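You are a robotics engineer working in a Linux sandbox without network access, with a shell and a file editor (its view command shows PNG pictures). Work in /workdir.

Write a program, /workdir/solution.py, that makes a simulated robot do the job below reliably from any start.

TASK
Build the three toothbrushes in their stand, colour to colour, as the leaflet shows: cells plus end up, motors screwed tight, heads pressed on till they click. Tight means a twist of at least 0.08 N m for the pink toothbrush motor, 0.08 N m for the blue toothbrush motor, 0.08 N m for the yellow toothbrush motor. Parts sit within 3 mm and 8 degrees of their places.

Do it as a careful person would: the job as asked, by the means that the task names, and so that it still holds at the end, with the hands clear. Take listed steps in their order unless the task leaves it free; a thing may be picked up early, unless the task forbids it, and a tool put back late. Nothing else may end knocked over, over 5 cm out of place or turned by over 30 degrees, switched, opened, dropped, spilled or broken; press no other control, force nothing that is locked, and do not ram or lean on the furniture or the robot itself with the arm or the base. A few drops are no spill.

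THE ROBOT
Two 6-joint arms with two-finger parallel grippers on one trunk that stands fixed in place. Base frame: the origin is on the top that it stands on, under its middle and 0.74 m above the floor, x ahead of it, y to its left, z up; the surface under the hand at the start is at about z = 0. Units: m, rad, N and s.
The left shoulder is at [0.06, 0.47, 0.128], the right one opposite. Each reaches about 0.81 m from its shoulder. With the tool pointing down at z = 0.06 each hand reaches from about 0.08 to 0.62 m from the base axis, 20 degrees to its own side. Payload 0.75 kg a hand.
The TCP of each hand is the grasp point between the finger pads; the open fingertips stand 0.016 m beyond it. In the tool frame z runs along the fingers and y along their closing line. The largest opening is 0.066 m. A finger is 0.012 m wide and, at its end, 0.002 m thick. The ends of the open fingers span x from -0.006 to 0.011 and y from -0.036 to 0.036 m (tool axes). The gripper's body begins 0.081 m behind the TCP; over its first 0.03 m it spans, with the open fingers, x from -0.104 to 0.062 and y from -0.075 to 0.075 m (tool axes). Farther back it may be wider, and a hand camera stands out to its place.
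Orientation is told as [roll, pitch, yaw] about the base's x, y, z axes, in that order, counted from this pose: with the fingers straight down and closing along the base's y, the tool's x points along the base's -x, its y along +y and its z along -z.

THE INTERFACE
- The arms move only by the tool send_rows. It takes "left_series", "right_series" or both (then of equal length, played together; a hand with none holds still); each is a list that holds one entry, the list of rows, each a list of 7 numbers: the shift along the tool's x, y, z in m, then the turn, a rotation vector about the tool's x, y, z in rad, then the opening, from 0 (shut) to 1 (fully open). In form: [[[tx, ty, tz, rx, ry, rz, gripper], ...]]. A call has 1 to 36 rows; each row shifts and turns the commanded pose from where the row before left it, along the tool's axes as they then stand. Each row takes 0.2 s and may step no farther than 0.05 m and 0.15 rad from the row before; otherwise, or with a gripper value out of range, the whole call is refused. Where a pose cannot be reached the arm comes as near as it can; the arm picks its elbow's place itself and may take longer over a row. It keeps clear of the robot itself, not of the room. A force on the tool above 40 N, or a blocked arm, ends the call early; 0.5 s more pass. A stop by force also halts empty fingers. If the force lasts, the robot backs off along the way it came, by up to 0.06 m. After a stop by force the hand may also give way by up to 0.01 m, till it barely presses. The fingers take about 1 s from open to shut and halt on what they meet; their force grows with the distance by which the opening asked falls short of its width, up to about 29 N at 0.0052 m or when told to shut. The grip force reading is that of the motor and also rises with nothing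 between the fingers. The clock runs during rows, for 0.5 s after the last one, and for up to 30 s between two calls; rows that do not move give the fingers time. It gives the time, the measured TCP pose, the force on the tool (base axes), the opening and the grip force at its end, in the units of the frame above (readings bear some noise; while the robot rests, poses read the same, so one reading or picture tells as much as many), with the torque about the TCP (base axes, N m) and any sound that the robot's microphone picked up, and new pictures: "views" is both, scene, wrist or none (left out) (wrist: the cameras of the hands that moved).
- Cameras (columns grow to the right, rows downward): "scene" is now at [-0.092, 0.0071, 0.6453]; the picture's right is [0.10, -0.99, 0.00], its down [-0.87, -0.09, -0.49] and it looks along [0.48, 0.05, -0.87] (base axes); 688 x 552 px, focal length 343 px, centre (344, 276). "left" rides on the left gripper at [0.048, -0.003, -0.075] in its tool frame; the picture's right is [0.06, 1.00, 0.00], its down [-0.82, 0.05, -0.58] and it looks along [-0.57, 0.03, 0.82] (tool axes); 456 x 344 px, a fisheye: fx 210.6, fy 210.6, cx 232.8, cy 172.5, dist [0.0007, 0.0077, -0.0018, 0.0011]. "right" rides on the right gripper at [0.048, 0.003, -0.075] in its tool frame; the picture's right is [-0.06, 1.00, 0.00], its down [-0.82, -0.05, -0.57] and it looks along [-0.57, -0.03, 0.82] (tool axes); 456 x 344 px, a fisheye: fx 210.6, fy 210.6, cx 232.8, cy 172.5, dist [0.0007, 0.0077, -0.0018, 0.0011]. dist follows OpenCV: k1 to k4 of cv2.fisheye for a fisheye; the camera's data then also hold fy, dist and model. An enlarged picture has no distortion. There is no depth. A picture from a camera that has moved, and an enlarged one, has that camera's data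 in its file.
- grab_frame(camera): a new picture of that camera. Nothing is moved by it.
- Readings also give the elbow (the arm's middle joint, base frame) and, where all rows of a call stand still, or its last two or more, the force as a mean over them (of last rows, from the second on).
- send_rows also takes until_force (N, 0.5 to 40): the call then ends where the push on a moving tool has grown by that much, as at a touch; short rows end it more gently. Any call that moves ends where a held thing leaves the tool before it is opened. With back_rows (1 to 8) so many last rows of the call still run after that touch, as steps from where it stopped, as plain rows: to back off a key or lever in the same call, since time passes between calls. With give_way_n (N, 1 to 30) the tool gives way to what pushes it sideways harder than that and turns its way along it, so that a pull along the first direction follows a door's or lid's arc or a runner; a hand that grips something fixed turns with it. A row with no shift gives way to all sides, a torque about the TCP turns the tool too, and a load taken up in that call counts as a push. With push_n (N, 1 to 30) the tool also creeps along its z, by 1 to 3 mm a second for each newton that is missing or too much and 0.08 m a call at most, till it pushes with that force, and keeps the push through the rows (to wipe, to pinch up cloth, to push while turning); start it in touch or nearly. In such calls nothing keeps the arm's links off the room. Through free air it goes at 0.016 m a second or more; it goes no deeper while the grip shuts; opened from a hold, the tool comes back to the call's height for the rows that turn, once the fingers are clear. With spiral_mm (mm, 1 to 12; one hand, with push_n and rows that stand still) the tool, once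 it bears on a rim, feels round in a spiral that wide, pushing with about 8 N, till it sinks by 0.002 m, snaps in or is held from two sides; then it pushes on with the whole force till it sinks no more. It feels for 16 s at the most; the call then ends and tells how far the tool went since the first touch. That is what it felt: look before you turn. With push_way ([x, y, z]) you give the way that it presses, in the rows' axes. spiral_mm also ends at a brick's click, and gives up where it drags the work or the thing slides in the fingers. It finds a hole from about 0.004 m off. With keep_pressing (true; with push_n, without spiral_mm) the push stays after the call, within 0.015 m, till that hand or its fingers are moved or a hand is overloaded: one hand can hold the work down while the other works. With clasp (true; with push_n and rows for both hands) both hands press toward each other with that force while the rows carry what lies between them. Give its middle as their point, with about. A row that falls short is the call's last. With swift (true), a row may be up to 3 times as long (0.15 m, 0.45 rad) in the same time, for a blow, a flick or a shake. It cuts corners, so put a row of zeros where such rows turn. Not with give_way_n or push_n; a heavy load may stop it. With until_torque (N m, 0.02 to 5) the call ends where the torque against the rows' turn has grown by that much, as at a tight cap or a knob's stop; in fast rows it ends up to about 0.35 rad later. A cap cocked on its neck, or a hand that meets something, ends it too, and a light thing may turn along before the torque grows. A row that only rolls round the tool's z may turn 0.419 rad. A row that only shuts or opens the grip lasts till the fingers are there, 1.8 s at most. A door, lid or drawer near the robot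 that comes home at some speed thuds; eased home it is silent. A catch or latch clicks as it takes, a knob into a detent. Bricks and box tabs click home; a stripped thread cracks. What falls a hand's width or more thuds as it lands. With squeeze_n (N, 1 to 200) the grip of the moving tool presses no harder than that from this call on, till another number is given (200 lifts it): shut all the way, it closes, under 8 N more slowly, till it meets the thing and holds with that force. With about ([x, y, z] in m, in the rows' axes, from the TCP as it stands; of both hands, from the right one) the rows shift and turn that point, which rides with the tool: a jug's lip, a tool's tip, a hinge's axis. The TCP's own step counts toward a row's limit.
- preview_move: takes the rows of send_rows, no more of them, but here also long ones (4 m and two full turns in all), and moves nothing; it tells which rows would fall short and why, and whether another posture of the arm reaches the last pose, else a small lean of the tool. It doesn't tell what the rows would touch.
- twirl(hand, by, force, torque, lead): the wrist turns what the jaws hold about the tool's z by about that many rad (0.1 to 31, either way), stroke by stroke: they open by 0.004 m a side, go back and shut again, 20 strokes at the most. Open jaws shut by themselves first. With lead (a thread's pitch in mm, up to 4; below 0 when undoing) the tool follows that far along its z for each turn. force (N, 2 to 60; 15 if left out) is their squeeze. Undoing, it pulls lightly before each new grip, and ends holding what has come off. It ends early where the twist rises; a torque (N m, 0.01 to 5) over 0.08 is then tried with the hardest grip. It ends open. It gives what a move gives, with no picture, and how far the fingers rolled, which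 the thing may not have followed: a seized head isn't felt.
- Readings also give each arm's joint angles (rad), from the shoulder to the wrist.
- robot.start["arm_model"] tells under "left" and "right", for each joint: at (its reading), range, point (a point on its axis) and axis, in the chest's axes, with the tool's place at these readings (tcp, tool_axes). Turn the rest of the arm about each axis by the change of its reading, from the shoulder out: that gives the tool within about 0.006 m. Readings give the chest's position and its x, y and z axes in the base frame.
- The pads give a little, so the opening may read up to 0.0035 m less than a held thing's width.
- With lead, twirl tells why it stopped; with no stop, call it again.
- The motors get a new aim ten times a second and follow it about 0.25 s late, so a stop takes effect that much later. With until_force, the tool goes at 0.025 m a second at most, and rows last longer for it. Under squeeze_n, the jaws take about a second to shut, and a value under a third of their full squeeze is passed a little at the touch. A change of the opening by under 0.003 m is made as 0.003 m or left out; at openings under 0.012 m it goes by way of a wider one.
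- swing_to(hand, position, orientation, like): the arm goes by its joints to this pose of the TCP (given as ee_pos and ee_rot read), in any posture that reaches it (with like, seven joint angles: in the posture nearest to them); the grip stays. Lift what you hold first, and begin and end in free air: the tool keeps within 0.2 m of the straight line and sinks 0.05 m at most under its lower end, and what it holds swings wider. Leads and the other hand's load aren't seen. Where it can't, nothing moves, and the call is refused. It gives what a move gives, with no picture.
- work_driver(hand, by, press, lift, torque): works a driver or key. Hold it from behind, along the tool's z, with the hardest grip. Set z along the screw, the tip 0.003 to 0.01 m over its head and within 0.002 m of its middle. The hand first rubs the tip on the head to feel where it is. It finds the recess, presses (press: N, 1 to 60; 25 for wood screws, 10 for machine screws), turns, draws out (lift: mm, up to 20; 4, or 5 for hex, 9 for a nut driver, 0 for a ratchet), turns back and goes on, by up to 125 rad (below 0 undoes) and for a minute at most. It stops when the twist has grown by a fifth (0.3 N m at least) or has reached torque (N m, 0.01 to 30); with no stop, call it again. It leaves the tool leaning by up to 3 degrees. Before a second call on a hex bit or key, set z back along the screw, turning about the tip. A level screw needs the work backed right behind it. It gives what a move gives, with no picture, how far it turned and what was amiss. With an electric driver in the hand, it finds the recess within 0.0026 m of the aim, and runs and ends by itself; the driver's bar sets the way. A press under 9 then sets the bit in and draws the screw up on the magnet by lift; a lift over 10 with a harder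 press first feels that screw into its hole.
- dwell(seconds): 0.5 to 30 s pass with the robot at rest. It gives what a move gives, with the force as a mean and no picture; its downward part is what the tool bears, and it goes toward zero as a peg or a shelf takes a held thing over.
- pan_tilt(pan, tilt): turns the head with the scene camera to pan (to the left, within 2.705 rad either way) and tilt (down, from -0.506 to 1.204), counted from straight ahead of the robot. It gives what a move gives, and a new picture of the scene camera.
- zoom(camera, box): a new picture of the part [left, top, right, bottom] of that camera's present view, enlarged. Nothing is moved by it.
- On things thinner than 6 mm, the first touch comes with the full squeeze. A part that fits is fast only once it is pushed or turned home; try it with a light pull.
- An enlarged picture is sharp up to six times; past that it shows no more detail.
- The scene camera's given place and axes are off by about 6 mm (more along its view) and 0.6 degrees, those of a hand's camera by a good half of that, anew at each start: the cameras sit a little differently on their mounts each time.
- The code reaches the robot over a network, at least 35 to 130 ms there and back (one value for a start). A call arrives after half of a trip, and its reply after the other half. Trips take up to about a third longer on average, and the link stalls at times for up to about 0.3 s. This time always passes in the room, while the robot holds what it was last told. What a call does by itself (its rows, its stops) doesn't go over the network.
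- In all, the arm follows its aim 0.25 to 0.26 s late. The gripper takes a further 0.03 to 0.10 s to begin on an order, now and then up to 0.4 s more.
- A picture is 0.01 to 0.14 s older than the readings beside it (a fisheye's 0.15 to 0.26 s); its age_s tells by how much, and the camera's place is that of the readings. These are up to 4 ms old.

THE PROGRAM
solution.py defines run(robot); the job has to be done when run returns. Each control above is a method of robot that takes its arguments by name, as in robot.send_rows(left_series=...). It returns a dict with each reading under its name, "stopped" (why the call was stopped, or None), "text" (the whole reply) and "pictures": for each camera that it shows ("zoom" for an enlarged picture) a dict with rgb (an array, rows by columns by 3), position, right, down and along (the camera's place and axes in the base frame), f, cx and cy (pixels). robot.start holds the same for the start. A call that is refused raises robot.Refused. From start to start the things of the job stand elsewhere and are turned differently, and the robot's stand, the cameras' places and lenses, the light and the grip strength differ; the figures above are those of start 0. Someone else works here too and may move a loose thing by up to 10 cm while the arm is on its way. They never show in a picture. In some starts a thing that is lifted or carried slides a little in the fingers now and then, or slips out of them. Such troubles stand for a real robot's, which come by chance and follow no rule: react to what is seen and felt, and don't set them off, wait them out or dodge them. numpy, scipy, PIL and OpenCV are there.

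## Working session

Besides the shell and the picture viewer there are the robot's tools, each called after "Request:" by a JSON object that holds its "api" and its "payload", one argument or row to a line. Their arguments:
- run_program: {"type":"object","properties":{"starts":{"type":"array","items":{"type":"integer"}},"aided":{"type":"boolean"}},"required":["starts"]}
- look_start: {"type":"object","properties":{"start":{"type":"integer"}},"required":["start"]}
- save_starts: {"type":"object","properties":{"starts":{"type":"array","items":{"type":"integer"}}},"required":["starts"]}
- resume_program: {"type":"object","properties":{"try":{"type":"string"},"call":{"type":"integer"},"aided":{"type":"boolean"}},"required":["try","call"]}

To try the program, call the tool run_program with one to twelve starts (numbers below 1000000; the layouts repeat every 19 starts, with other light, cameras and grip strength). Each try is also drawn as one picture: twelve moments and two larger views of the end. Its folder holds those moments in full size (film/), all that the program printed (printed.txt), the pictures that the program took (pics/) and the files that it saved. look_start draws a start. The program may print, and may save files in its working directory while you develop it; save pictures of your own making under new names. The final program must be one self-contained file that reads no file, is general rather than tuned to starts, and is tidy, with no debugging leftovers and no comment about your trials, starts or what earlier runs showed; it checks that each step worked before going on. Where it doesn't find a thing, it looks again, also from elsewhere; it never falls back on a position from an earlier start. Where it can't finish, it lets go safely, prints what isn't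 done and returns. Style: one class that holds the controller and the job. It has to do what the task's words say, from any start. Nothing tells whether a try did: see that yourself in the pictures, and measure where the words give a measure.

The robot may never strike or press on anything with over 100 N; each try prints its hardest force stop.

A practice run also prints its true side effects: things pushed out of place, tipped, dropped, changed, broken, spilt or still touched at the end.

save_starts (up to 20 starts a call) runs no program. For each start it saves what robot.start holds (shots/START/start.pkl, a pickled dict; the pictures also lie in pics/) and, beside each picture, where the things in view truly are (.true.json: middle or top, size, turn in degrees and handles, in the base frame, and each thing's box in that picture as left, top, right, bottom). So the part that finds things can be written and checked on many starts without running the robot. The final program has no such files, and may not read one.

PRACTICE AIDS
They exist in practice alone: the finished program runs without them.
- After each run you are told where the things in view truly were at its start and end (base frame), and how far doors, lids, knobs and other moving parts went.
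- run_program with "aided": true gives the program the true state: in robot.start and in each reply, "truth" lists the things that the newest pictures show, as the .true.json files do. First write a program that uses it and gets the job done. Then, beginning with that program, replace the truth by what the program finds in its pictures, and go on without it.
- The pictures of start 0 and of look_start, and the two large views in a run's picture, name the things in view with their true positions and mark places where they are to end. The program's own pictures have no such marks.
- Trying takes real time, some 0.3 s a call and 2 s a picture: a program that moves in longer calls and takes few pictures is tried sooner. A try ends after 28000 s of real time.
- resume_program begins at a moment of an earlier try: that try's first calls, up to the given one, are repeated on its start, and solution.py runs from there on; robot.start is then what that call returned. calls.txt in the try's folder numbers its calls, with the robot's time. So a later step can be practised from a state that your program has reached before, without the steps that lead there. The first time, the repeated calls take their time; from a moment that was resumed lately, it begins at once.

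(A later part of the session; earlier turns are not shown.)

```bash
cd /workdir; sed -n 1,520p v/final.py
```

```text
"""Builds three battery toothbrushes in their stand with a two-armed robot.

The world frame is that of the work board: its origin lies on the table under the middle of the stand, y runs along
the stand towards the pink pocket and x points away from the labels. A part's own frame has its origin in the middle
of its foot and z along its axis. Poses are 4 x 4 matrices, units are m, rad and N.
"""
from functools import cache, partial
from itertools import combinations
from types import SimpleNamespace as Record

import cv2
import numpy as np
from scipy.spatial import ConvexHull
from scipy.spatial.transform import Rotation

X, Y, Z = np.eye(3)
PINK, BLUE, YELLOW, PURPLE, WHITE, BLACK, GREEN, WOOD = range(8)
ANY, SHADE = -1, -2


# ---------------------------------------------------------------------------------------------------------------------
# Poses

def frame(position=(0, 0, 0), axes=np.eye(3)):
    pose = np.eye(4)
    pose[:3, 3], pose[:3, :3] = position, axes
    return pose


def rotation(vector):
    return cv2.Rodrigues(np.asarray(vector, float))[0]


def inverse(pose):
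    return frame(-pose[:3, :3].T @ pose[:3, 3], pose[:3, :3].T)


def apply(pose, points):
    return np.asarray(points, float) @ pose[:3, :3].T + pose[:3, 3]


def norm(vectors):
    return np.sqrt(np.sum(np.square(vectors), axis=-1))


def unit(vectors):
    return np.asarray(vectors, float) / np.maximum(norm(vectors), 1e-12)[..., None]


def cross(a, b):
    return a[..., [1, 2, 0]] * b[..., [2, 0, 1]] - a[..., [2, 0, 1]] * b[..., [1, 2, 0]]


def angle_between(a, b):
    return np.arccos(np.clip(unit(a) @ unit(b), -1, 1))


def turn_onto(a, b):
    """The least rotation that takes direction a to direction b."""
    return rotation(unit(cross(a, b)) * angle_between(a, b))


def shifted(pose, shift):
    return frame(pose[:3, 3] + shift, pose[:3, :3])


def nudged(pose, step):
    """The pose shifted by step[:3] and turned about its own origin by step[3:], both in the outer axes."""
    return frame(pose[:3, 3] + step[:3], rotation(step[3:]) @ pose[:3, :3])


def offset(pose, reference):
    """The step that nudges the reference to the pose."""
    turn = Rotation.from_matrix(pose[:3, :3] @ reference[:3, :3].T).as_rotvec()
    return np.concatenate([pose[:3, 3] - reference[:3, 3], turn])


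def lever(arm):
    """Turns a step about a pivot into the step of a pose whose origin lies at the end of this arm from the pivot."""
    return np.eye(6) + np.pad(cross(np.eye(3), arm).T, [(0, 3), (3, 0)])


def flattened(pose):
    return frame(pose[:3, 3] * [1, 1, 0], rotation(np.arctan2(pose[1, 0], pose[0, 0]) * Z))


def lattice(*ranges):
    return np.stack(np.meshgrid(*ranges, indexing='ij'), axis=-1).reshape(-1, len(ranges))


def ramp(value, zero, one):
    return np.clip((value - zero) / (one - zero), 0, 1)


# ---------------------------------------------------------------------------------------------------------------------
# Shapes: convex solids and flat marks, each with its colour and the colour expected beyond its outline.
# A solid of ANY colour is not looked for; it only hides other things.

def solid(points, colour, beyond=ANY):
    points = np.asarray(points, float)
    hull = ConvexHull(points)
    planes, face = np.unique(hull.equations.round(6), axis=0, return_inverse=True)
    face = face.ravel()
    edges = np.array([(*np.delete(hull.simplices[i], k), face[i], face[j]) for i, row in enumerate(hull.neighbors)
                      for k, j in enumerate(row) if i < j and face[i] != face[j]])
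    centre = (points.max(0) + points.min(0)) / 2
    return Record(points=points[hull.vertices], planes=planes, ends=points[edges[:, :2]], faces=edges[:, 2:],
                  centre=centre, radius=norm(points - centre).max(), colour=colour, beyond=beyond)


def mark(corners, facing, colour, beyond):
    """A flat patch of this colour or, with SHADE beyond, a hole in a face of this colour."""
    corners = np.asarray(corners, float)
    return Record(points=corners, planes=None, ends=np.stack([corners, np.roll(corners, -1, 0)], 1), facing=facing,
                  centre=corners.mean(0), colour=colour, beyond=beyond)


def circle(radius, height, at=(0, 0), sides=24):
    angles = np.arange(sides) * 2 * np.pi / sides
    return np.column_stack([at[0] + radius * np.cos(angles), at[1] + radius * np.sin(angles), np.full(sides, height)])


def rounded_square(half_x, half_y, height, power):
    points = circle(1, height, sides=32)
    points[:, :2] = np.sign(points[:, :2]) * np.abs(points[:, :2]) ** (2 / power) * [half_x, half_y]
    return points


def rectangle(xs, ys, height):
    return np.array([(xs[0], ys[0], height), (xs[1], ys[0], height), (xs[1], ys[1], height), (xs[0], ys[1], height)])


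def lathe(profile, colour, beyond=ANY, at=(0, 0)):
    return solid(np.vstack([circle(radius, height, at) for radius, height in profile]), colour, beyond)


def block(xs, ys, zs, colour, beyond=ANY, bevel=0.0):
    corners = np.vstack([rectangle(xs, ys, z) for z in zs])
    inward = np.sign(corners.mean(0) - corners) * bevel
    return solid(np.vstack([corners + inward * (1 - axis) for axis in (X, Y, Z)]), colour, beyond)


def moved(shape, pose):
    if shape.planes is None:
        return mark(apply(pose, shape.points), pose[:3, :3] @ shape.facing, shape.colour, shape.beyond)
    return solid(apply(pose, shape.points), shape.colour, shape.beyond)


def silhouette(shape, eye):
    """The edges that make up the shape's outline as seen from the eye."""
    if shape.planes is None:
        return shape.ends if unit(eye - shape.centre) @ shape.facing > 0.2 else shape.ends[:0]
    front = shape.planes[:, :3] @ eye + shape.planes[:, 3] > 0
    return shape.ends[front[shape.faces[:, 0]] != front[shape.faces[:, 1]]]


def hidden_by(shapes, eye, points, slack=0.0005):
    """Which of the points lie behind or within one of the solids."""
    rays = points - eye
    length = norm(rays)
    hidden = np.zeros(len(points), bool)
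    for shape in shapes:
        if shape.planes is None:
            continue
        towards = shape.centre - eye
        near = towards @ towards - (rays @ towards / length) ** 2 < shape.radius ** 2
        if near.any():
            start = shape.planes[:, :3] @ eye + shape.planes[:, 3] + slack / 2
            slope = rays[near] @ shape.planes[:, :3].T + 1e-12
            crossing = -start / slope
            enter = np.where(slope < 0, crossing, 0).max(1)
            leave = np.where(slope > 0, crossing, np.inf).min(1)
            hidden[near] |= (enter < leave) & (enter < 1 - slack / length[near])
    return hidden


# ---------------------------------------------------------------------------------------------------------------------
# The things of the job

COLOUR_NAMES = {PINK: 'pink', BLUE: 'blue', YELLOW: 'yellow', PURPLE: 'dry'}
POCKET_Y = {PINK: 0.062, BLUE: 0.0, YELLOW: -0.062}
BOARD_HALF, BOARD_TOP, STAND_TOP = np.array([0.095, 0.280]), 0.014, 0.050
HOLDER_Y = (0.135, 0.191, 0.247)


def board_shapes():
    shapes = [block((-0.0301, 0.0301), (-0.0941, 0.0941), (BOARD_TOP, STAND_TOP), WHITE, GREEN, 0.0013),
              block((-0.0343, 0.0343), (-0.0985, 0.0985), (BOARD_TOP, 0.019), ANY),
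              mark(rectangle((-0.092, 0.092), (-0.2769, 0.2769), 0.0143), Z, GREEN, WOOD)]
    for y in HOLDER_Y:
        shapes += [block((0.0451, 0.0749), (y - 0.0168, y + 0.0168), (BOARD_TOP, 0.022), ANY),
                   lathe([(0.0115, BOARD_TOP), (0.0115, 0.028)], BLACK, GREEN, (-0.030, y)),
                   lathe([(0.009, BOARD_TOP), (0.009, 0.024)], BLACK, GREEN, (0.060, -y))]
    for colour, y in POCKET_Y.items():
        front = rectangle((0.0236, 0.0465), (y - 0.0172, y + 0.0172), -0.0301)[:, ::-1]
        shapes += [mark(rectangle((-0.0263, -0.0156), (y - 0.0128, y + 0.0128), STAND_TOP), Z, colour, WHITE),
                   mark(front, -X, colour, WHITE)]
    return shapes


def part_shapes(kind, colour):
    if kind == 'handle':
        body = [rounded_square(0.0111 - inset, 0.0130 - inset, height, 3.2)
                for inset, height in ((0.0016, 0), (0, 0.002), (0, 0.0605), (0.0016, 0.0623))]
        return [solid(np.vstack(body), colour), lathe([(0.0095, 0.0615), (0.0095, 0.070)], WHITE),
                mark(circle(0.0075, 0.070), Z, WHITE, SHADE)]
    if kind == 'cell':
        return [lathe([(0.007, 0.0008), (0.007, 0.0338)], PURPLE), lathe([(0.007, 0.0338), (0.007, 0.0482)], WHITE)]
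    if kind == 'motor':
        return [lathe([(0.0126, 0), (0.0126, 0.034), (0.009, 0.0598)], colour),
                lathe([(0.004, 0.059), (0.004, 0.080), (0.0024, 0.082)], WHITE)]
    if kind == 'ring':
        return [lathe([(0.009, 0), (0.009, 0.008)], colour), mark(circle(0.0045, 0.008), Z, colour, SHADE),
                mark(circle(0.0045, 0), -Z, colour, SHADE)]
    return [lathe([(0.0071, 0), (0.0071, 0.015)], WHITE), lathe([(0.0071, 0.015), (0.0058, 0.0267)], colour),
            lathe([(0.0058, 0.0267), (0.0032, 0.039)], WHITE), lathe([(0.0032, 0.038), (0.0029, 0.053)], WHITE),
            block((-0.0022, 0.0028), (-0.0053, 0.0053), (0.052, 0.0753), WHITE, bevel=0.001),
            block((-0.011, -0.0022), (-0.0042, 0.0042), (0.0565, 0.0728), colour)]


BOARD = board_shapes()


# The parts in the leaflet's order.
#   bulk      cylinders (radius, from, to) that fill the part
#   grips     where the pads may take it, the best first: the height on the part, the place of its axis beside the
#             pads' middle and along the tool's z, and its width there
#   rim, mouth, seat, home
#             the heights of its foot where it may first touch, where it must be lined up best, where it is let go and
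#             where it ends
#   entry     how far below the mouth it has surely gone in
#   fits      the numbers of the SPINS at which it fits; symmetry: after how many of them it looks the same again
SPINS = np.radians(np.arange(0, 360, 15))
FORMS = {
    'handle': Record(length=0.070, bulk=[(0.013, 0, 0.062), (0.0095, 0.062, 0.070)],
                     grips=[(0.050, 0, 0.009, 0.026), (0.040, 0, 0.009, 0.026)],
                     rim=STAND_TOP, mouth=STAND_TOP, seat=0.026, home=0.026, entry=0.004, fits=[0, 12], symmetry=12),
    'cell': Record(length=0.050, bulk=[(0.007, 0, 0.050)],
                   grips=[(0.042, 0, 0.0115, 0.014), (0.042, 0, 0.0135, 0.014), (0.025, 0, 0.012, 0.014),
                          (0.033, 0, 0.013, 0.014), (0.012, 0, 0.013, 0.014)],
                   rim=0.096, mouth=0.096, seat=0.060, home=0.057, entry=0.004, fits=range(24), symmetry=1),
    'motor': Record(length=0.082, bulk=[(0.0126, 0, 0.045), (0.0105, 0.045, 0.060), (0.004, 0.060, 0.082)],
                    grips=[(0.029, 0, 0.009, 0.025), (0.017, 0, 0.0115, 0.025), (0.042, 0, 0.0115, 0.024),
                           (0.071, 0, 0.012, 0.008)],
                    rim=0.107, mouth=0.096, seat=0.094, home=0.087, entry=0.0013, fits=range(24), symmetry=1),
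    'ring': Record(length=0.008, bulk=[(0.009, 0, 0.008)],
                   grips=[(0.0045, 0, 0.0135, 0.018), (0.0045, -0.0024, 0.0135, 0.018), (0.0045, 0.0024, 0.0135, 0.018)],
                   rim=0.169, mouth=0.169, seat=0.149, home=0.147, entry=0.004, fits=range(24), symmetry=1),
    'head': Record(length=0.075, bulk=[(0.007, 0, 0.035), (0.005, 0.035, 0.052), (0.009, 0.052, 0.075)],
                   grips=[(0.012, 0, 0.009, 0.014), (0.013, 0, 0.0125, 0.014)],
                   rim=0.169, mouth=0.169, seat=0.1555, home=0.1555, entry=0.0022, fits=[0], symmetry=24)}
KINDS = list(FORMS)

# Screwing: the height of the fingertips on the motor, their opening before it, the pitch in mm and the twist in N m.
# Tightening turns the handle to the end of its play in the pocket; the head is set on half way to that.
TWIRL_HEIGHT, TWIRL_OPENING, THREAD_PITCH, TIGHT_TWIST = 0.039, 0.036, 2, 0.12
HEAD_TURN = -0.028

# The white stems on which motor and head sit, as radius and height: the handle's neck and the motor's shaft.
STEMS = {'motor': (0.0095, 0.096), 'head': (0.004, 0.164)}


def make_part(kind, colour):
    return Record(kind=kind, colour=colour, name=f'{COLOUR_NAMES[colour]} {kind}', form=FORMS[kind],
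                  shapes=part_shapes(kind, colour), pose=None, pocket=None, done=False)


def corners(part, pose):
    return apply(pose, np.vstack([shape.points for shape in part.shapes]))


def equal_poses(part):
    """Poses that tell the same as the part's own: a round part spun between the SPINS and a ring turned over."""
    flips = [np.eye(4), frame(part.form.length * Z, rotation(np.pi * X))][:1 + (part.kind == 'ring')]
    spins = SPINS[1] / 3 * np.array([0, 1, -1] if part.form.symmetry == 1 else [0])
    return [part.pose @ flip @ frame(axes=rotation(spin * Z)) for flip in flips for spin in spins]


def ring_pose(pose, like):
    """The pose of a ring, turned over and spun to be as near as can be to the one that it is to be like."""
    middle, axis = frame(FORMS['ring'].length / 2 * Z), pose[:3, 2] * (1 if pose[:3, 2] @ like[:3, 2] > 0 else -1)
    return frame((pose @ middle)[:3, 3], turn_onto(like[:3, 2], axis) @ like[:3, :3]) @ inverse(middle)


def over_pocket(pocket, height):
    return frame((0, POCKET_Y[pocket], height))


def over_handle(part):
    """The part's place in the finished toothbrush, in the handle's frame."""
    return frame((part.form.home - FORMS['handle'].home) * Z)


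def ground(points):
    """The height of the board or the table under the points."""
    return np.where(np.all(np.abs(points[..., :2]) < BOARD_HALF, axis=-1), BOARD_TOP, 0.0)


def grounded(part, pose):
    """The pose, raised by a few millimetres where the part would sink into the table or the board."""
    points = corners(part, pose)
    sunk = np.max(ground(points * [1.04, 1.015, 1]) - points[:, 2])
    return shifted(pose, np.clip(sunk - 0.0005, 0, 0.004) * Z)


def standing(spots):
    """The poses of a part that stands on these spots."""
    poses = np.tile(np.eye(4), (len(spots), 1, 1))
    poses[:, :2, 3], poses[:, 2, 3] = spots, ground(spots)
    return poses


def lying(form, spots, heading):
    """The poses of a part that lies with its middle over these spots, its top towards the heading and its x down."""
    along, (radius, _, _) = rotation(heading * Z) @ X, form.bulk[0]
    body = max(high for size, _, high in form.bulk if size > 0.75 * radius)
    middles = np.column_stack([spots, np.zeros(len(spots))])
    foot, top = (middles + along * (height - form.length / 2) for height in (0, body))
    foot[:, 2], top[:, 2] = ground(foot) + radius, ground(top) + radius
    poses = np.tile(np.eye(4), (len(spots), 1, 1))
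    poses[:, :3, 1], poses[:, :3, 2], poses[:, :3, 3] = cross(Z, along), unit(top - foot), foot
    poses[:, :3, 0] = cross(poses[:, :3, 1], poses[:, :3, 2])
    return poses


# ---------------------------------------------------------------------------------------------------------------------
# Pictures

DEPTH_DOUBT, LEAN_DOUBT = 0.02, 0.03


def colour_shares(rgb):
    """How well each pixel matches each of the eight colours, from 0 to 1."""
    hue, saturation, value = cv2.split(cv2.cvtColor(rgb, cv2.COLOR_RGB2HSV))
    hue = np.where(hue < 15, hue + 360, hue)
    lit = ramp(value, 0.10, 0.18)

    def band(a, b, c, d):
        return np.minimum(ramp(hue, a, b), ramp(hue, d, c))
    return np.dstack([
        band(298, 315, 364, 375) * ramp(saturation, 0.15, 0.28) * lit,
        band(188, 198, 224, 236) * ramp(saturation, 0.25, 0.42) * lit,
        band(41, 47, 66, 80) * ramp(saturation, 0.42, 0.62) * lit,
        band(232, 244, 285, 300) * ramp(saturation, 0.22, 0.38) * lit,
        ramp(saturation, 0.27, 0.15) * ramp(value, 0.18, 0.30),
        ramp(value, 0.33, 0.22) * ramp(saturation * value, 0.11, 0.06),
        band(85, 110, 178, 192) * ramp(saturation, 0.10, 0.20) * ramp(value, 0.06, 0.12),
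        band(15, 22, 42, 48) * ramp(saturation, 0.18, 0.30) * lit]).astype(np.float32)


def white_gains(rgb):
    """Channel gains that take the colour cast out of a camera's pictures."""
    _, saturation, value = cv2.split(cv2.cvtColor(rgb, cv2.COLOR_RGB2HSV))
    pale = rgb[(saturation < 55) & (value > 130) & (value < 245)]
    white = np.median(pale, axis=0) if len(pale) > 200 else np.ones(3)
    return white.mean() / white


def told_pose(picture):
    """The camera's pose in the base frame as the robot tells it."""
    u, _, v = np.linalg.svd(np.column_stack([picture['right'], picture['down'], picture['along']]))
    return frame(picture['position'], u @ v)


def make_view(picture, gains, pose):
    """A picture made ready for measuring; covers lists the (shapes, pose) of what may hide things in it."""
    rgb = cv2.GaussianBlur(picture['rgb'].astype(np.float32) * np.float32(gains / 255), (0, 0), 0.6)
    return Record(rgb=rgb, pose=pose, f=picture['f'], centre=np.array([picture['cx'], picture['cy']]) - 0.45,
                  dist=picture['dist'] if picture.get('model') == 'fisheye' else None,
                  size=np.array(rgb.shape[1::-1]), covers=[])


def project(view, points):
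    local = (points - view.pose[:3, 3]) @ view.pose[:3, :3]
    if view.dist is None:
        scale = 1 / np.maximum(local[..., 2], 1e-4)
    else:
        radius = norm(local[..., :2]) + 1e-12
        angle = np.minimum(np.arctan2(radius, local[..., 2]), 1.45)
        scale = angle * np.polyval([*view.dist[::-1], 1], angle ** 2) / radius
    return view.f * scale[..., None] * local[..., :2] + view.centre


def rays(view, pixels):
    """The directions in which the pixels look."""
    flat = (np.asarray(pixels, float) - view.centre) / view.f
    if view.dist is None:
        return unit(np.concatenate([flat, np.ones_like(flat[..., :1])], axis=-1)) @ view.pose[:3, :3].T
    angle = bent = norm(flat)[..., None]
    for _ in range(3):
        angle = bent / np.polyval([*view.dist[::-1], 1], angle ** 2)
    return np.concatenate([unit(flat) * np.sin(angle), np.cos(angle)], axis=-1) @ view.pose[:3, :3].T


def in_picture(view, pixels, margin=3):
    inside = np.all((pixels > margin) & (pixels < view.size - 1 - margin), axis=-1)
    return inside if view.dist is None else inside & (norm(pixels - view.centre) < 1.08 * view.f)


def covered(view, points, covers):
    hidden = np.zeros(len(points), bool)
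    for shapes, pose in covers:
        back = inverse(pose)
        hidden |= hidden_by(shapes, apply(back, view.pose[:3, 3]), apply(back, points))
    return hidden


def outline(view, shapes, pose, covers, spacing):
    """The visible points of the shapes' outlines; rows of point, outward direction, colour, colour beyond, shape."""
    eye = apply(inverse(pose), view.pose[:3, 3])
    rows = [np.zeros((0, 9))]
    for number, shape in enumerate(shapes):
        ends = silhouette(shape, eye)
        if shape.colour == ANY or not len(ends):
            continue
        along = ends[:, 1] - ends[:, 0]
        spans = norm(cross(unit(ends[:, 0] - eye), unit(ends[:, 1] - eye))) * view.f / spacing + 1e-9
        total = np.cumsum(spans)
        at = np.arange(0.5, total[-1], max(1, total[-1] / 160))
        edge = np.searchsorted(total, at)
        points = ends[edge, 1] - along[edge] * ((total[edge] - at) / spans[edge])[:, None]
        outward = unit(cross(points - eye, along[edge]))
        outward *= np.sign(np.sum(outward * (points - shape.centre), axis=1))[:, None]
        if shape.beyond == SHADE:
            outward = -outward
        rows.append(np.hstack([points, outward, np.tile([shape.colour, shape.beyond, number], (len(points), 1))]))
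    rows = np.vstack(rows)
    rows = rows[in_picture(view, project(view, apply(pose, rows[:, :3])))]
    return rows[~covered(view, apply(pose, rows[:, :3]), [(shapes, pose), *view.covers, *covers])]


def find_edges(view, rows, pose, reach, lenience):
    """Searches up to reach pixels across each outline point; gives the edge pixels, normals and qualities.

    With lenience, an edge counts that much although white or a glossy cell is tinted, or the same colour lies beyond.
    """
    points, outward = apply(pose, rows[:, :3]), rows[:, 3:6] @ pose[:3, :3].T
    at = project(view, points)
    tangent = unit(project(view, points + 1e-5 * cross(unit(points - view.pose[:3, 3]), outward)) - at)
    normal = tangent[:, ::-1] * [1, -1]
    normal *= np.sign(np.sum(normal * (project(view, points + 1e-5 * outward) - at), axis=1))[:, None]
    pad, count = 3, 2 * reach + 1
    steps = np.arange(-reach - pad, reach + pad + 1)
    grid = at[:, None] + steps[:, None] * normal[:, None]
    rgb = sum(cv2.remap(view.rgb, (grid + k * tangent[:, None]).astype(np.float32), None, cv2.INTER_LINEAR,
                        borderMode=cv2.BORDER_REPLICATE) for k in (-1, 0, 1)) / 3
    shares = colour_shares(rgb)
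    index, colour, beyond = np.arange(len(rows)), rows[:, 6].astype(int), rows[:, 7].astype(int)
    own = shares[index, :, colour]
    other = np.where((beyond < 0)[:, None], 1 - own, shares[index, :, beyond])
    bright = rgb.max(axis=2) + 0.01
    other = np.maximum(other, (beyond == SHADE)[:, None] * ramp(bright.max(axis=1)[:, None] / bright, 1.15, 1.6))
    own, other = np.maximum(own, lenience * np.isin(colour, (WHITE, PURPLE))[:, None]), np.maximum(other, lenience)
    slope = norm(rgb[:, 2:] - rgb[:, :-2])
    before, peak, after = (slope[:, pad + k:pad + k + count] for k in (-2, -1, 0))
    quality = (np.maximum(own[:, :count], own[:, 1:count + 1])
               * np.maximum(other[:, 2 * pad:], other[:, 2 * pad - 1:-1])
               * ramp(peak, 0.02, 0.12) * (peak >= before) * (peak >= after) * in_picture(view, grid[:, pad:-pad], 2))
    best = np.argmax(quality * (0.3 + peak) * np.exp(-0.5 * (steps[pad:-pad] / reach) ** 2), axis=1)
    a, b, c = before[index, best], peak[index, best], after[index, best]
    shift = best - reach + np.clip(0.5 * (a - c) / np.minimum(a - 2 * b + c, -1e-6), -0.5, 0.5)
    return at + shift[:, None] * normal, normal, quality[index, best]


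def fit(views, shapes, start, spread, reaches=(12, 6, 3, 2), covers=(), spacing=5, lenience=0.0):
    """Moves the shapes from the start pose till their outlines lie on the edges in the views.

    spread is the covariance of the start pose. The result holds the pose, the information that the edges give on it,
    the number of outline points that should be visible (expected), how many of them met an edge (hits), their share
    and their middle.
    """
    pose, weight = start, np.linalg.inv(spread)
    corners = apply(start, np.vstack([shape.points for shape in shapes]))
    views = [view for view in views if in_picture(view, project(view, corners), -20).any()]
    for reach in reaches:
        expected, seen = 0, []
        for view in views:
            rows = outline(view, shapes, pose, covers, spacing)
            expected += len(rows)
            if len(rows):
                pixels, normals, quality = find_edges(view, rows, pose, reach, lenience)
                good = quality > 0.2
                seen.append((view, rows[good], pixels[good], normals[good], quality[good]))
        for scale in (0.6 * reach, 0.3 * reach, max(0.15 * reach, 0.5)):
            information, gradient, hits = np.zeros((6, 6)), np.zeros(6), 0
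            for view, rows, pixels, normals, quality in seen:
                points = apply(pose, rows[:, :3])
                moved = np.sum((project(view, points + 1e-5 * np.eye(4, 3)[:, None]) - pixels) * normals, axis=-1)
                errors, slopes = moved[3], (moved[:3] - moved[3]).T / 1e-5
                slopes = np.hstack([slopes, cross(points - pose[:3, 3], slopes)])
                weighted = slopes.T * quality / (1 + (errors / scale) ** 2) ** 2 / max(scale, 1) ** 2
                information += weighted @ slopes
                gradient += weighted @ errors
                hits += np.sum(np.exp(-errors ** 2 / 2))
            pose = nudged(pose, -np.linalg.solve(information + weight, gradient + weight @ offset(pose, start)))
    middle = apply(pose, np.vstack([rows[:, :3] for _, rows, *_ in seen]).mean(0)) if hits else pose[:3, 3]
    return Record(pose=pose, information=information, hits=hits, expected=expected, share=hits / max(expected, 1), middle=middle)


def fit_near(view, shapes, start, spread, reaches, covers, lenience):
    """Fits the shapes in one view. That tells poorly how far off they are and how they lean towards the camera, so in
    this the start pose keeps its say."""
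    found = fit([view], shapes, start, spread, reaches, covers, 4, lenience)
    ray, doubt = found.middle - view.pose[:3, 3], np.zeros((6, 6))
    doubt[:3, :3], doubt[3:, 3:] = DEPTH_DOUBT ** 2 * np.outer(ray, ray), LEAN_DOUBT ** 2 * (np.eye(3) - np.outer(*unit([ray, ray])))
    pivot = lever(found.pose[:3, 3] - found.middle)
    found.pose = nudged(start, spread @ np.linalg.solve(spread + pivot @ doubt @ pivot.T, offset(found.pose, start)))
    return found


# ---------------------------------------------------------------------------------------------------------------------
# The arms. Joint angles come in two kinds: as read from the motors, and true, with the estimated errors added.

TOOL_DOWN = np.diag([-1.0, 1.0, -1.0])
JOINTS = [0, 1, 3, 4, 5, 6]
JOINT_PLAY = np.array([0.0028, 0.0023, 0.0075, 0.0035, 0.0038, 0.0035])
PLAY_PER_LOAD = np.array([0, 0.0018, 0, 0, 0, 0])
GIVE_PER_LOAD = np.array([0, 0.0030, 0.0023, 0.012, 0.008, 0])
JOG_SCATTER = np.array([0.0012, 0.0020, 0.0015, 0.003, 0.003, 0.003])
BASE, OFFSETS, SAG, EYE, LOCAL = slice(0, 6), slice(6, 12), slice(12, 16), slice(16, 22), slice(22, 28)
```

```bash
cd /workdir; tail -n 5 /tmp/m3.txt; tail -n 5 /tmp/m10.txt; sed -n 520,960p v/final.py
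```

```text
All three toothbrushes are built.
3 t=950 calls=349 pics=124 cpu=112 done=15 moves=15 worst=[1.63 2.01 2.16 2.66]
All three toothbrushes are built.
10 t=954 calls=358 pics=130 cpu=117 done=15 moves=16 worst=[1.89 2.29 2.55 2.94]
BASE, OFFSETS, SAG, EYE, LOCAL = slice(0, 6), slice(6, 12), slice(12, 16), slice(16, 22), slice(22, 28)
ERROR_SPREAD = np.array([0.012, 0.012, 0.004, 0.010, 0.014, 0.030, 0.008, 0.008, 0.010, 0.040, 0.025, 0.035,
                         0.002, 0.003, 0.006, 0.006, 0.004, 0.004, 0.005, 0.004, 0.004, 0.004,
                         0.0008, 0.0008, 0.001, 0.002, 0.002, 0.002])
BOARD_DRIFT = np.array([0.0004, 0.0004, 0.0002, 0.0005, 0.0005, 0.001])


def tool_reading(reply, name):
    turn = Rotation.from_euler('xyz', reply[name + '_ee_rot']).as_matrix()
    return frame(reply[name + '_ee_pos'], turn @ TOOL_DOWN)


def make_arm(start, name):
    model = start['arm_model'][name]
    points, tcp = np.array(model['point'])[JOINTS], np.array(model['tcp'])
    angles, side = np.array(model['at'])[JOINTS], -np.sign(model['axis'][0][2])
    upper = points[2] - points[1]
    heading = rotation(-side * angles[0] * Z) @ X
    return Record(name=name, side=side, limits=np.array(model['range'])[JOINTS],
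                  shoulder=points[1] + start['chest position'], lean=np.arctan2(upper @ heading, upper[2]) - angles[1],
                  lengths=(norm(upper), norm(points[4] - points[2]), norm(tcp - points[4])),
                  eye=inverse(tool_reading(start, name)) @ told_pose(start['pictures'][name]),
                  base=np.eye(4), errors=np.zeros(len(ERROR_SPREAD)), spread=np.diag(ERROR_SPREAD ** 2), sighted=None,
                  read=None, aim=None, way=np.zeros(6), trim=np.zeros(6), grip=1.0, opening=None, load=None,
                  shunned=[], barred=[])


def turns(axis, angles):
    skew = cross(np.eye(3), axis)
    angles = np.asarray(angles)[..., None, None]
    return np.eye(3) + np.sin(angles) * skew + (1 - np.cos(angles)) * (skew @ skew)


def links(arm, joints):
    """Elbow, wrist, tool pose and the joints' gravity loads in the base frame, for any number of joint vectors."""
    q = np.moveaxis(joints, -1, 0)
    spin = -arm.side * Z
    waist = turns(spin, q[0])
    upper = (waist @ turns(Y, q[1] + arm.lean))[..., 2] * arm.lengths[0]
    forearm = waist @ turns(Y, q[1] + q[2]) @ turns(spin, q[3])
    axes = forearm @ turns(Y, q[4]) @ turns(spin, q[5])
    fore, hand = forearm[..., 2] * arm.lengths[1], axes[..., 2] * arm.lengths[2]
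    tool = np.zeros(q.shape[1:] + (4, 4))
    tool[..., :3, :3], tool[..., :3, 3], tool[..., 3, 3] = axes, arm.shoulder + upper + fore + hand, 1
    moments = (20 * upper + 12.5 * fore + 4.4 * hand, 12.5 * fore + 4.4 * hand, 4.4 * hand, 4.4 * hand)
    hinges = (waist[..., 1], waist[..., 1], forearm @ spin, forearm[..., 1])
    loads = np.stack([np.sum(hinge * cross(moment, -Z), axis=-1) for hinge, moment in zip(hinges, moments)], axis=-1)
    return Record(elbow=arm.shoulder + upper, wrist=arm.shoulder + upper + fore, tool=tool, loads=loads)


def solve_joints(arm, tools):
    """The joint angles, elbow up, for any number of tool poses in the base frame; out of reach the arm is straight."""
    upper, fore, hand = arm.lengths
    wrist = tools[..., :3, 3] - tools[..., :3, 2] * hand - arm.shoulder
    heading, distance = np.arctan2(wrist[..., 1], wrist[..., 0]), norm(wrist)
    pitch = np.arctan2(norm(wrist[..., :2]), wrist[..., 2])

    def corner(near, far):
        return np.arccos(np.clip((near ** 2 + distance ** 2 - far ** 2) / (2 * near * distance), -1, 1))
    shoulder, forearm = pitch - corner(upper, fore) - arm.lean, pitch + corner(fore, upper)
    rest = np.swapaxes(turns(Z, heading) @ turns(Y, forearm), -1, -2) @ tools[..., :3, :3]
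    return np.stack([-arm.side * heading, shoulder, forearm - shoulder,
                     -arm.side * np.arctan2(rest[..., 1, 2], rest[..., 0, 2]),
                     np.arccos(np.clip(rest[..., 2, 2], -1, 1)),
                     -arm.side * np.arctan2(rest[..., 2, 1], -rest[..., 2, 0])], axis=-1)


def lead(arm, joints):
    """How far the soft joints' aims must lie from these readings, against gravity and friction."""
    loads = np.pad(links(arm, joints).loads, 1)
    return arm.way * (JOINT_PLAY + PLAY_PER_LOAD * np.abs(loads)) - GIVE_PER_LOAD * loads


def rows_to(arm, aim):
    """The rows that take the arm's aim to these joint angles."""
    change = offset(links(arm, aim).tool, links(arm, arm.aim).tool)
    count = int(np.ceil(max(norm(change[:3]) / 0.046, norm(change[3:]) / 0.14, 1)))
    tools, arm.aim = links(arm, np.linspace(arm.aim, aim, count + 1)).tool, aim
    return [[*offset(inverse(a) @ b, np.eye(4)).tolist(), arm.grip] for a, b in zip(tools, tools[1:])]


def joint_errors(arm, joints, errors):
    sag = links(arm, joints).loads * errors[SAG]
    return errors[OFFSETS] + errors[LOCAL] + np.pad(sag, [(0, 0)] * (sag.ndim - 1) + [(1, 1)])


def base_pose(arm, errors):
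    """Where the base frame lies in the world, as far as this arm is concerned."""
    return nudged(arm.base @ frame(arm.shoulder), errors[BASE]) @ frame(-arm.shoulder)


def true_joints(arm):
    return arm.read + joint_errors(arm, arm.read, arm.errors)


def read_joints(arm, joints):
    """What the motors read when the joints truly stand at these angles."""
    return joints - joint_errors(arm, joints - joint_errors(arm, joints, arm.errors), arm.errors)


def tool_pose(arm, joints=None):
    return base_pose(arm, arm.errors) @ links(arm, true_joints(arm) if joints is None else joints).tool


def joints_for(arm, tools):
    return solve_joints(arm, inverse(base_pose(arm, arm.errors)) @ tools)


def eye_pose(arm, errors):
    """The hand camera's pose in the tool frame."""
    return nudged(arm.eye, errors[EYE])


def camera_pose(arm, errors):
    tool = links(arm, arm.read + joint_errors(arm, arm.read, errors)).tool
    return base_pose(arm, errors) @ tool @ eye_pose(arm, errors)


def forget_local_errors(arm):
    """The part of the joint errors that no rule explains fades as the arm moves away from its last sighting."""
    kept = 0.0 if arm.sighted is None else np.exp(-norm(arm.read - arm.sighted) / 1.5)
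    fade = np.ones(len(arm.errors))
    fade[LOCAL] = kept
    arm.errors = arm.errors * fade
    arm.spread = arm.spread * np.outer(fade, fade) + np.diag((1 - fade ** 2) * ERROR_SPREAD ** 2)
    arm.spread[BASE, BASE] += np.diag(BOARD_DRIFT ** 2)
    arm.sighted = arm.read


def error_slopes(arm, seen_pose):
    """How the pose seen_pose(errors) changes with each of the arm's errors."""
    now = seen_pose(arm.errors)
    steps = np.eye(len(arm.errors)) * 1e-6
    return np.column_stack([offset(seen_pose(arm.errors + step), now) / 1e-6 for step in steps])


def learn_errors(arm, slopes, found, information):
    """Kalman update of the arm's errors from a pose that was found this step away from where it was expected."""
    gain = arm.spread @ slopes.T @ np.linalg.solve(np.eye(6) + information @ slopes @ arm.spread @ slopes.T, information)
    arm.errors = arm.errors + gain @ found
    arm.spread = arm.spread - gain @ slopes @ arm.spread
    arm.spread = (arm.spread + arm.spread.T) / 2


# ---------------------------------------------------------------------------------------------------------------------
# The hand, what it must keep clear of, and the choice of grasps and ways

FULL_OPENING, FINGERTIP, PAD_X = 0.066, 0.0152, 0.0034
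SPARE_OPENINGS, ELBOW_ROOM, FOOT_LEEWAY = (0.005, 0.007, 0.009, 0.012, 0.016), 0.09, 0.042
EASY_COST = 2.6
LEANS = np.radians([0] + [side * lean for lean in (12, 24, 36, 47, 58, 72, 90, 105, 120, 135) for side in (1, -1)])
RING_LEANS = np.radians(np.arange(-96, 97, 6))


def finger_section(z):
    """The spans of a finger along the tool's x and, counted from half the opening, along its y."""
    back = FINGERTIP - z
    return (-0.0016 - 0.354 * back, 0.0084 + 0.198 * back), (0.099 * back, min(0.0015 + 0.473 * back, 0.040))


def finger_shapes(opening, up_to=-0.081):
    corners = np.vstack([rectangle(*finger_section(z), z) for z in (FINGERTIP, up_to)]) + opening / 2 * Y
    return [solid(corners * [1, side, 1], BLACK) for side in (1, -1)]


def hand_balls(opening):
    """Balls that fill the hand, with a margin that grows away from the fingertips; rows of centre and radius."""
    balls = []
    for z in (0.0148, 0.011, 0.006, 0.0, -0.008, -0.018, -0.030, -0.045, -0.063):
        (x0, x1), (y0, y1) = finger_section(z)
        radius = (y1 - y0) / 2
        balls += [(x, side * (opening / 2 + y0 + radius), z, radius + 0.06 * (FINGERTIP - z))
                  for x in np.linspace(x0 + 0.7 * radius, x1 - 0.7 * radius, 3) for side in (1, -1)]
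    balls += [(x, y, -0.096, 0.021) for x in (-0.027, 0, 0.027) for y in np.linspace(-0.063, 0.063, 6)]
    balls += [(0.050, 0, -0.077, 0.021), (-0.052, 0, -0.120, 0.028), (0, 0, -0.14, 0.045), (0, 0, -0.2, 0.05)]
    balls += [(x, y, z, 0.021) for x, z in ((-0.072, -0.104), (-0.090, -0.098), (-0.088, -0.118)) for y in (-0.01, 0.01)]
    return np.array(balls)


def load_balls(part, held):
    """Balls that fill a part which is held at this pose in the tool frame."""
    balls = [(*apply(held, z * Z), radius) for radius, low, high in part.form.bulk
             for z in np.linspace(low + 0.6 * radius, high - 0.6 * radius, 2 + int((high - low) / radius))]
    return np.array(balls)


def prism(pose, half, corner=0.0):
    """An obstacle: a box whose upright edges are rounded by corner."""
    half = np.asarray(half, float)
    return Record(back=inverse(pose), half=half, corner=corner, centre=pose[:3, 3], extent=np.abs(pose[:3, :3]) @ half)


def post(pose, radius, low, high):
    return prism(pose @ frame((low + high) / 2 * Z), (radius, radius, (high - low) / 2), radius)


def part_obstacles(form, pose):
    return [post(pose, radius + 0.001, low, high) for radius, low, high in form.bulk]


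def fixed_obstacles():
    """The board with the stand and the holders, and the bounds of the workplace: wall, curtain and shelf."""
    obstacles = [prism(frame(), (*BOARD_HALF, BOARD_TOP)), prism(frame(), (0.030, 0.094, STAND_TOP)),
                 prism(frame(), (0.0345, 0.0985, 0.019)), prism(frame(0.5 * X), (0.195, 1, 1)),
                 prism(frame(0.8 * Y), (1, 0.19, 1)), prism(frame((0.5, 0, 0.9)), (0.37, 1, 0.22))]
    for y in HOLDER_Y:
        obstacles += [prism(frame((0.060, y, 0)), (0.015, 0.017, 0.022)), post(frame((-0.030, y, 0)), 0.0115, 0, 0.028),
                      post(frame((0.060, -y, 0)), 0.009, 0, 0.024), post(frame((0, -y, 0)), 0.004, 0, 0.028),
                      post(frame((-0.060, -y, 0)), 0.004, 0, 0.021)]
    return obstacles


def robot_obstacles(arms):
    """The arms' feet, and the camera mast, which leans backwards and behind which no arm is to reach."""
    bases = [flattened(base_pose(arm, arm.errors)) for arm in arms]
    mast = shifted(bases[0], (bases[1] - bases[0])[:3, 3] / 2)
    feet = [base @ frame(arm.shoulder * [1, 1, 0]) for arm, base in zip(arms, bases)]
    return ([prism(mast @ frame(-0.25 * X), (0.272, 0.022, 0.7), 0.022)]
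            + [post(mast, radius, 0, height) for radius, height in ((0.045, 0.035), (0.039, 0.06), (0.032, 0.10))]
            + [post(foot, radius, 0, height) for foot in feet for radius, height in ((0.085, 0.04), (0.055, 0.16))])


def gaps(points, radii, obstacles, most=0.03):
    """How far each ball is from the table and the obstacles, counted up to most."""
    flat, radii = points.reshape(-1, 3), np.broadcast_to(radii, points.shape[:-1]).ravel()
    gap, under = np.minimum(flat[:, 2] - radii, most), flat[:, 2] - radii - most
    for obstacle in obstacles:
        near = np.flatnonzero(under < obstacle.centre[2] + obstacle.extent[2])
        for axis in (1, 0):
            near = near[np.abs(flat[near, axis] - obstacle.centre[axis]) < obstacle.extent[axis] + radii[near] + most]
        if len(near):
            beyond = np.abs(apply(obstacle.back, flat[near])) - obstacle.half
            corner = beyond[:, :2] + obstacle.corner
            side = norm(np.maximum(corner, 0)) + np.minimum(corner.max(1), 0) - obstacle.corner
            distance = np.hypot(np.maximum(side, 0), np.maximum(beyond[:, 2], 0))
            distance += np.minimum(np.maximum(side, beyond[:, 2]), 0)
            gap[near] = np.minimum(gap[near], distance - radii[near])
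    return gap.reshape(points.shape[:-1])


def arm_balls(arm, joints, balls):
    """The centres and radii of the hand's and the forearm's balls in the world, for rows of joint angles."""
    base, parts = base_pose(arm, arm.errors), links(arm, joints)
    hand = balls[:, :3] @ np.swapaxes(parts.tool[:, :3, :3], 1, 2) + parts.tool[:, None, :3, 3]
    forearm = parts.wrist[:, None] + (parts.elbow - parts.wrist)[:, None] * np.linspace(0.2, 1, 5)[:, None]
    return apply(base, np.concatenate([hand, forearm], axis=1)), np.concatenate([balls[:, 3], np.full(5, 0.05)])


def clearance(arm, joints, balls, obstacles):
    return gaps(*arm_balls(arm, joints, balls), obstacles).min(axis=1)


def foot_room(arm, joints):
    """How much nearer to the arm's own foot the gripper's body and the camera on its back may surely come."""
    points = links(arm, joints).tool[..., None, :3, :] @ np.array([(-0.007, 0, -0.114, 1), (-0.11, 0, -0.133, 1)])[..., None]
    return np.min(norm(points[..., 0] - arm.shoulder + 0.056 * Z) - [0.20, 0.15], axis=-1)


def slack(arm, joints, leeway=0.0):
    """How far, in rad, each posture is from a joint's end, a straight elbow or wrist, the wall behind or the foot."""
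    low, high = arm.limits[:, 0] + 0.1, arm.limits[:, 1] - 0.1
    low[2], low[4] = arm.lean + 0.25, 0.25
    inside = np.minimum(joints - low, high - joints).min(axis=-1)
    out = -np.sin(joints[..., 1] + arm.lean) * arm.lengths[0] * np.sin(joints[..., 0])
    return np.minimum(inside, np.minimum(ELBOW_ROOM - out, 2 * (foot_room(arm, joints) + leeway)) / arm.lengths[0])


def straight(start, end, step=0.01):
    """Tool poses along the straight way from start to end, both included."""
    change = offset(end, start)
    count = int(np.ceil(max(norm(change[:3]) / step, norm(change[3:]) / (4 * step), 1)))
    return np.array([nudged(start, change * share) for share in np.linspace(0, 1, count + 1)])


def swing(start, end):
    """Joint angles along the even turn of all joints from start to end, both included."""
    return np.linspace(start, end, 2 + int(np.sum(np.abs(end - start) * [50, 50, 40, 20, 20, 12])))


def raised(arm, joints, height):
    """Joint angles that lift the tool: straight up as far as the arm allows, then on by the shoulder or the elbow."""
    start = tool_pose(arm, joints)
    way = joints_for(arm, straight(start, shifted(start, height * Z)))
    good = (slack(arm, way[1:]) > min(slack(arm, joints), 0.05) - 0.05) & (np.abs(np.diff(way, axis=0)).max(axis=1) < 0.3)
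    if good.all():
        return way
    way = way[:1 + np.argmin(good)]
    turn = -np.eye(6)[1 if way[-1, 1] > 0.1 else 2]
    reached, further = tool_pose(arm, way[-1] + np.outer([0, 0.1], turn))[:, 2, 3] - start[2, 3]
    return np.vstack([way, swing(way[-1], way[-1] + turn * 0.1 * (height - reached) / max(further - reached, 0.02))[1:]])


def rest_joints(arm):
    """A posture high beside the work, out of the other arm's and the scene camera's way."""
    position = arm.shoulder * [1, 1, 0] + rotation(-arm.side * 0.5 * Z) @ [0.26, 0, 0.275]
    return solve_joints(arm, frame(position, rotation(-arm.side * 1.1 * Z) @ rotation(0.1 * Y) @ TOOL_DOWN))


def point_slopes(arm, point):
    """Where this point of the tool frame is, and how it moves with each joint."""
    places = tool_pose(arm, true_joints(arm) + 1e-5 * np.eye(7, 6)) @ [*point, 1]
    return places[6, :3], (places[:6, :3] - places[6, :3]).T / 1e-5


def foot_slopes(arm):
    return point_slopes(arm, arm.load.pose[:3, 3])


def foot_height(arm):
    return foot_slopes(arm)[0][2]


def hover_joints(arm, pose, height):
    """The posture from which the shoulder alone lowers the held part's foot from this height to the pose."""
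    joints = joints_for(arm, pose @ inverse(arm.load.pose)) + np.outer([0, -0.03], np.eye(6)[1])
    low, high = (tool_pose(arm, joints) @ arm.load.pose)[:, 2, 3]
    return joints[0] + (joints[1] - joints[0]) * (height - low) / (high - low)


def least_jog(effects, miss):
    """The turns of one or two joints, which have these effects, that take the miss out with the least scatter."""
    best = Record(cost=np.inf, turns=None)
    for chosen in (list(some) for count in (1, 2) for some in combinations(range(6), count)):
        damped, wanted = np.vstack([effects[:, chosen], 0.03 * np.eye(len(chosen))]), np.pad(miss, (0, len(chosen)))
        angles = np.linalg.lstsq(damped, wanted, rcond=None)[0]
        cost = np.sum((damped @ angles - wanted) ** 2) + 0.3 * np.sum((JOG_SCATTER[chosen] * damped) ** 2)
        if cost < best.cost:
            best = Record(cost=cost, turns=angles @ np.eye(6)[chosen])
    return best.turns


def way_choices(arm, start, goal):
    """Ways to try: how high to rise from the start, the postures to pass, and from how high to come down to the goal."""
    heights = tool_pose(arm, np.array([start, goal]))[:, 2, 3]
    levels = [heights.min(), *(heights.max() + np.array([0, 0.03, 0.06, 0.10])), *np.arange(heights.max() + 0.15, 0.35, 0.05)]
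    for via in ([], [rest_joints(arm)]):
        for level in levels:
            yield max(level - heights[0], 0), via, max(level - heights[1], 0)
    chance = np.random.default_rng(0)
    for count in range(400):
        via = [start + share * (goal - start) + chance.normal([0, -0.2, 0, 0, 0, 0], [0.15, 0.25, 0.3, 0.3, 0.3, 0.6])
               for share in np.sort(chance.random(1 + count % 2))]
        if slack(arm, np.array(via)).min() > 0:
            yield 0.25 * chance.random() ** 2, via, 0.25 * chance.random() ** 2


def find_way(arm, start, goal, balls, obstacles):
    """The legs of the clearest short way between two postures, or None, and how much room that way lacks."""
    ends = clearance(arm, np.array([start, goal]), balls, obstacles)
    best = Record(legs=None, lack=np.inf)
    for count, (rise, via, fall) in enumerate(way_choices(arm, start, goal)):
        if best.lack < 0.002 + 0.00005 * count:
            break
        up, down = raised(arm, start, rise), raised(arm, goal, fall)
        stops = [up[-1], *via, down[-1]]
        legs = [up, *(swing(a, b) for a, b in zip(stops, stops[1:])), down[::-1]]
        way = np.vstack(legs)
        tools = tool_pose(arm, way)[:, :3, 3]
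        gone = np.concatenate([[0], np.cumsum(norm(np.diff(tools, axis=0)) + 0.05 * norm(np.diff(way, axis=0)))])
        wanted = np.minimum(np.minimum(ends[0] + 0.15 * gone, ends[1] + 0.15 * (gone[-1] - gone)), 0.018)
        room = clearance(arm, way, balls, obstacles)
        if foot_room(arm, way).min() < min(foot_room(arm, way[[0, -1]]).min(), 0) - 0.003:
            continue
        if np.max(wanted - room) < best.lack - 0.001 and np.all(room > np.minimum(wanted - 0.003, 0.0005)):
            best = Record(legs=legs, lack=np.max(wanted - room))
    return best


def vantage(arm, target, distance, heading, obstacles):
    """The posture from which the hand camera, looking as steeply as it can, sees the target past the fingers, or None."""
    choices = np.array([(lean, turn) for lean in np.arange(0.2, -0.9, -0.2) for turn in np.arange(-1.6, 1.7, 0.4)])
    tools = np.tile(np.eye(4), (len(choices), 1, 1))
    tools[:, :3, :3] = turns(Z, heading + choices[:, 1]) @ turns(Y, choices[:, 0]) @ TOOL_DOWN
    tools[:, :3, 3] = target - tools[:, :3, :3] @ (arm.eye[:3, 3] + distance * rotation(-0.2 * Y) @ Z)
    joints = joints_for(arm, tools)
    costs = 4 * (choices[:, 0] - 0.2) ** 2 + choices[:, 1] ** 2
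    usable = (slack(arm, joints) > 0.05) & (clearance(arm, joints, hand_balls(FULL_OPENING), obstacles) > 0.012)
    return joints[usable][np.argmin(costs[usable])] if usable.any() else None


def grasp_pose(height, aside, depth, lean, roll, spin):
    """The tool's pose in the part's frame: unless it is rolled, the pads close across the part's axis at this height."""
    axes = rotation(spin * Z) @ rotation(lean * Y) @ TOOL_DOWN @ rotation(roll * Z)
    return frame(height * Z, axes) @ frame((-PAD_X - aside, 0, -depth))


@cache
def all_grasps(kind):
    """The grasps of a part by way of holding it and by spin, and how far each must draw back to be clear of it."""
    form = FORMS[kind]
    ways = [(0.15 * rank + 0.4 * (aside != 0), width, height, aside, depth, lean, 0)
            for rank, (height, aside, depth, width) in enumerate(form.grips)
            for lean in (RING_LEANS if kind == 'ring' else LEANS)]
    if kind == 'ring':
        ways += [(0, form.length, form.length / 2, 0, 0.0135, np.pi / 2, roll) for roll in (np.pi / 2, -np.pi / 2)]
    ranks, widths, heights, _, _, leans, _ = np.array(ways).T
    poses = np.array([[grasp_pose(*way[2:], spin) for spin in SPINS] for way in ways])
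    askew = 0.6 * np.abs(np.sin(2 * SPINS)) * (kind == 'handle')
    past_bristles = 0.15 * np.outer(np.abs(leans) < 0.5, np.sin(SPINS) ** 2) * (kind == 'head')
    eyes = poses[:, 0] @ [0.048, 0, -0.075, 1]
    blind = ramp(norm(eyes[:, :2]) / np.maximum(eyes[:, 2], 0.01), 0.34, 0.2) * (kind == 'motor')
    return Record(poses=poses, widths=widths, backoffs=np.maximum(0.04, 0.022 + (form.length - heights) * np.cos(leans)),
                  costs=(ranks + blind)[:, None] + askew + past_bristles)


def likeness(poses, pose, turn, shift):
    """1 for the poses that equal the pose, falling towards 0 for those that differ by more than this turn and shift."""
    return np.exp(-np.sum(((poses - pose)[:, :3] / [turn, turn, turn, shift]) ** 2, axis=(1, 2)))


def rate_stations(arm, tools, opening, backoff, lift, obstacles, grace=0.0):
    """The cost of working at each of these tool poses, coming along the fingers and going straight up, or reverse.

    A pose is still usable where the margins round the hand are short by the grace.
    """
    costs = np.full(len(tools), np.inf)
    chosen = np.flatnonzero((tools[:, 2, 2] < 0.1) & (np.abs(tools[:, 2, 1]) < 0.72))
    ways = np.tile(tools[chosen], (5, 1, 1, 1))
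    ways[1:4, :, :3, 3] -= ways[0, :, :3, 2] * backoff[chosen, None] * np.array([0.25, 0.6, 1])[:, None, None]
    ways[4, :, 2, 3] += lift
    joints = joints_for(arm, ways)
    room, near_foot = slack(arm, joints, FOOT_LEEWAY).min(axis=0), foot_room(arm, joints).min(axis=0)
    usable = (room > -20 * grace) & (np.ptp(joints, axis=0).max(axis=1) < 0.9)
    for barred, too_near in arm.barred:
        usable &= (near_foot > too_near + 0.003) | (likeness(ways[0], barred, 0.8, 0.08) < 0.3)
    tips, clear = np.full((2, len(chosen)), 0.01)
    for postures in joints:
        gap = gaps(*arm_balls(arm, postures[usable], hand_balls(opening)), obstacles, 0.01)
        tips[usable], clear[usable] = np.minimum(tips[usable], gap[:, :18].min(1)), np.minimum(clear[usable], gap[:, 18:].min(1))
        usable &= (tips > -grace) & (clear > -0.002 - 2 * grace)
    tilt = np.arccos(np.clip(-ways[0, :, 2, 2], -1, 1))
    cost = (0.7 * tilt ** 2 + 2 * ways[0, :, 2, 1] ** 2 + ramp(room, 0.3, 0) ** 2 + 1.5 * ramp(near_foot, 0.005, -FOOT_LEEWAY)
            + 2 * ramp(tips, 0.004, 0) ** 2 + 3 * ramp(clear, 0.01, -0.002) ** 2
            + 0.03 * joints[0, :, 3] ** 2 + 0.02 * joints[0, :, 5] ** 2)
    for failed in arm.shunned:
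        cost += 2 * likeness(ways[0], failed, 0.4, 0.02)
    costs[chosen] = np.where(usable, cost, np.inf)
    return costs


def rate_grasps(arm, part, pose, obstacles, lift=0.03, wanted=True):
```

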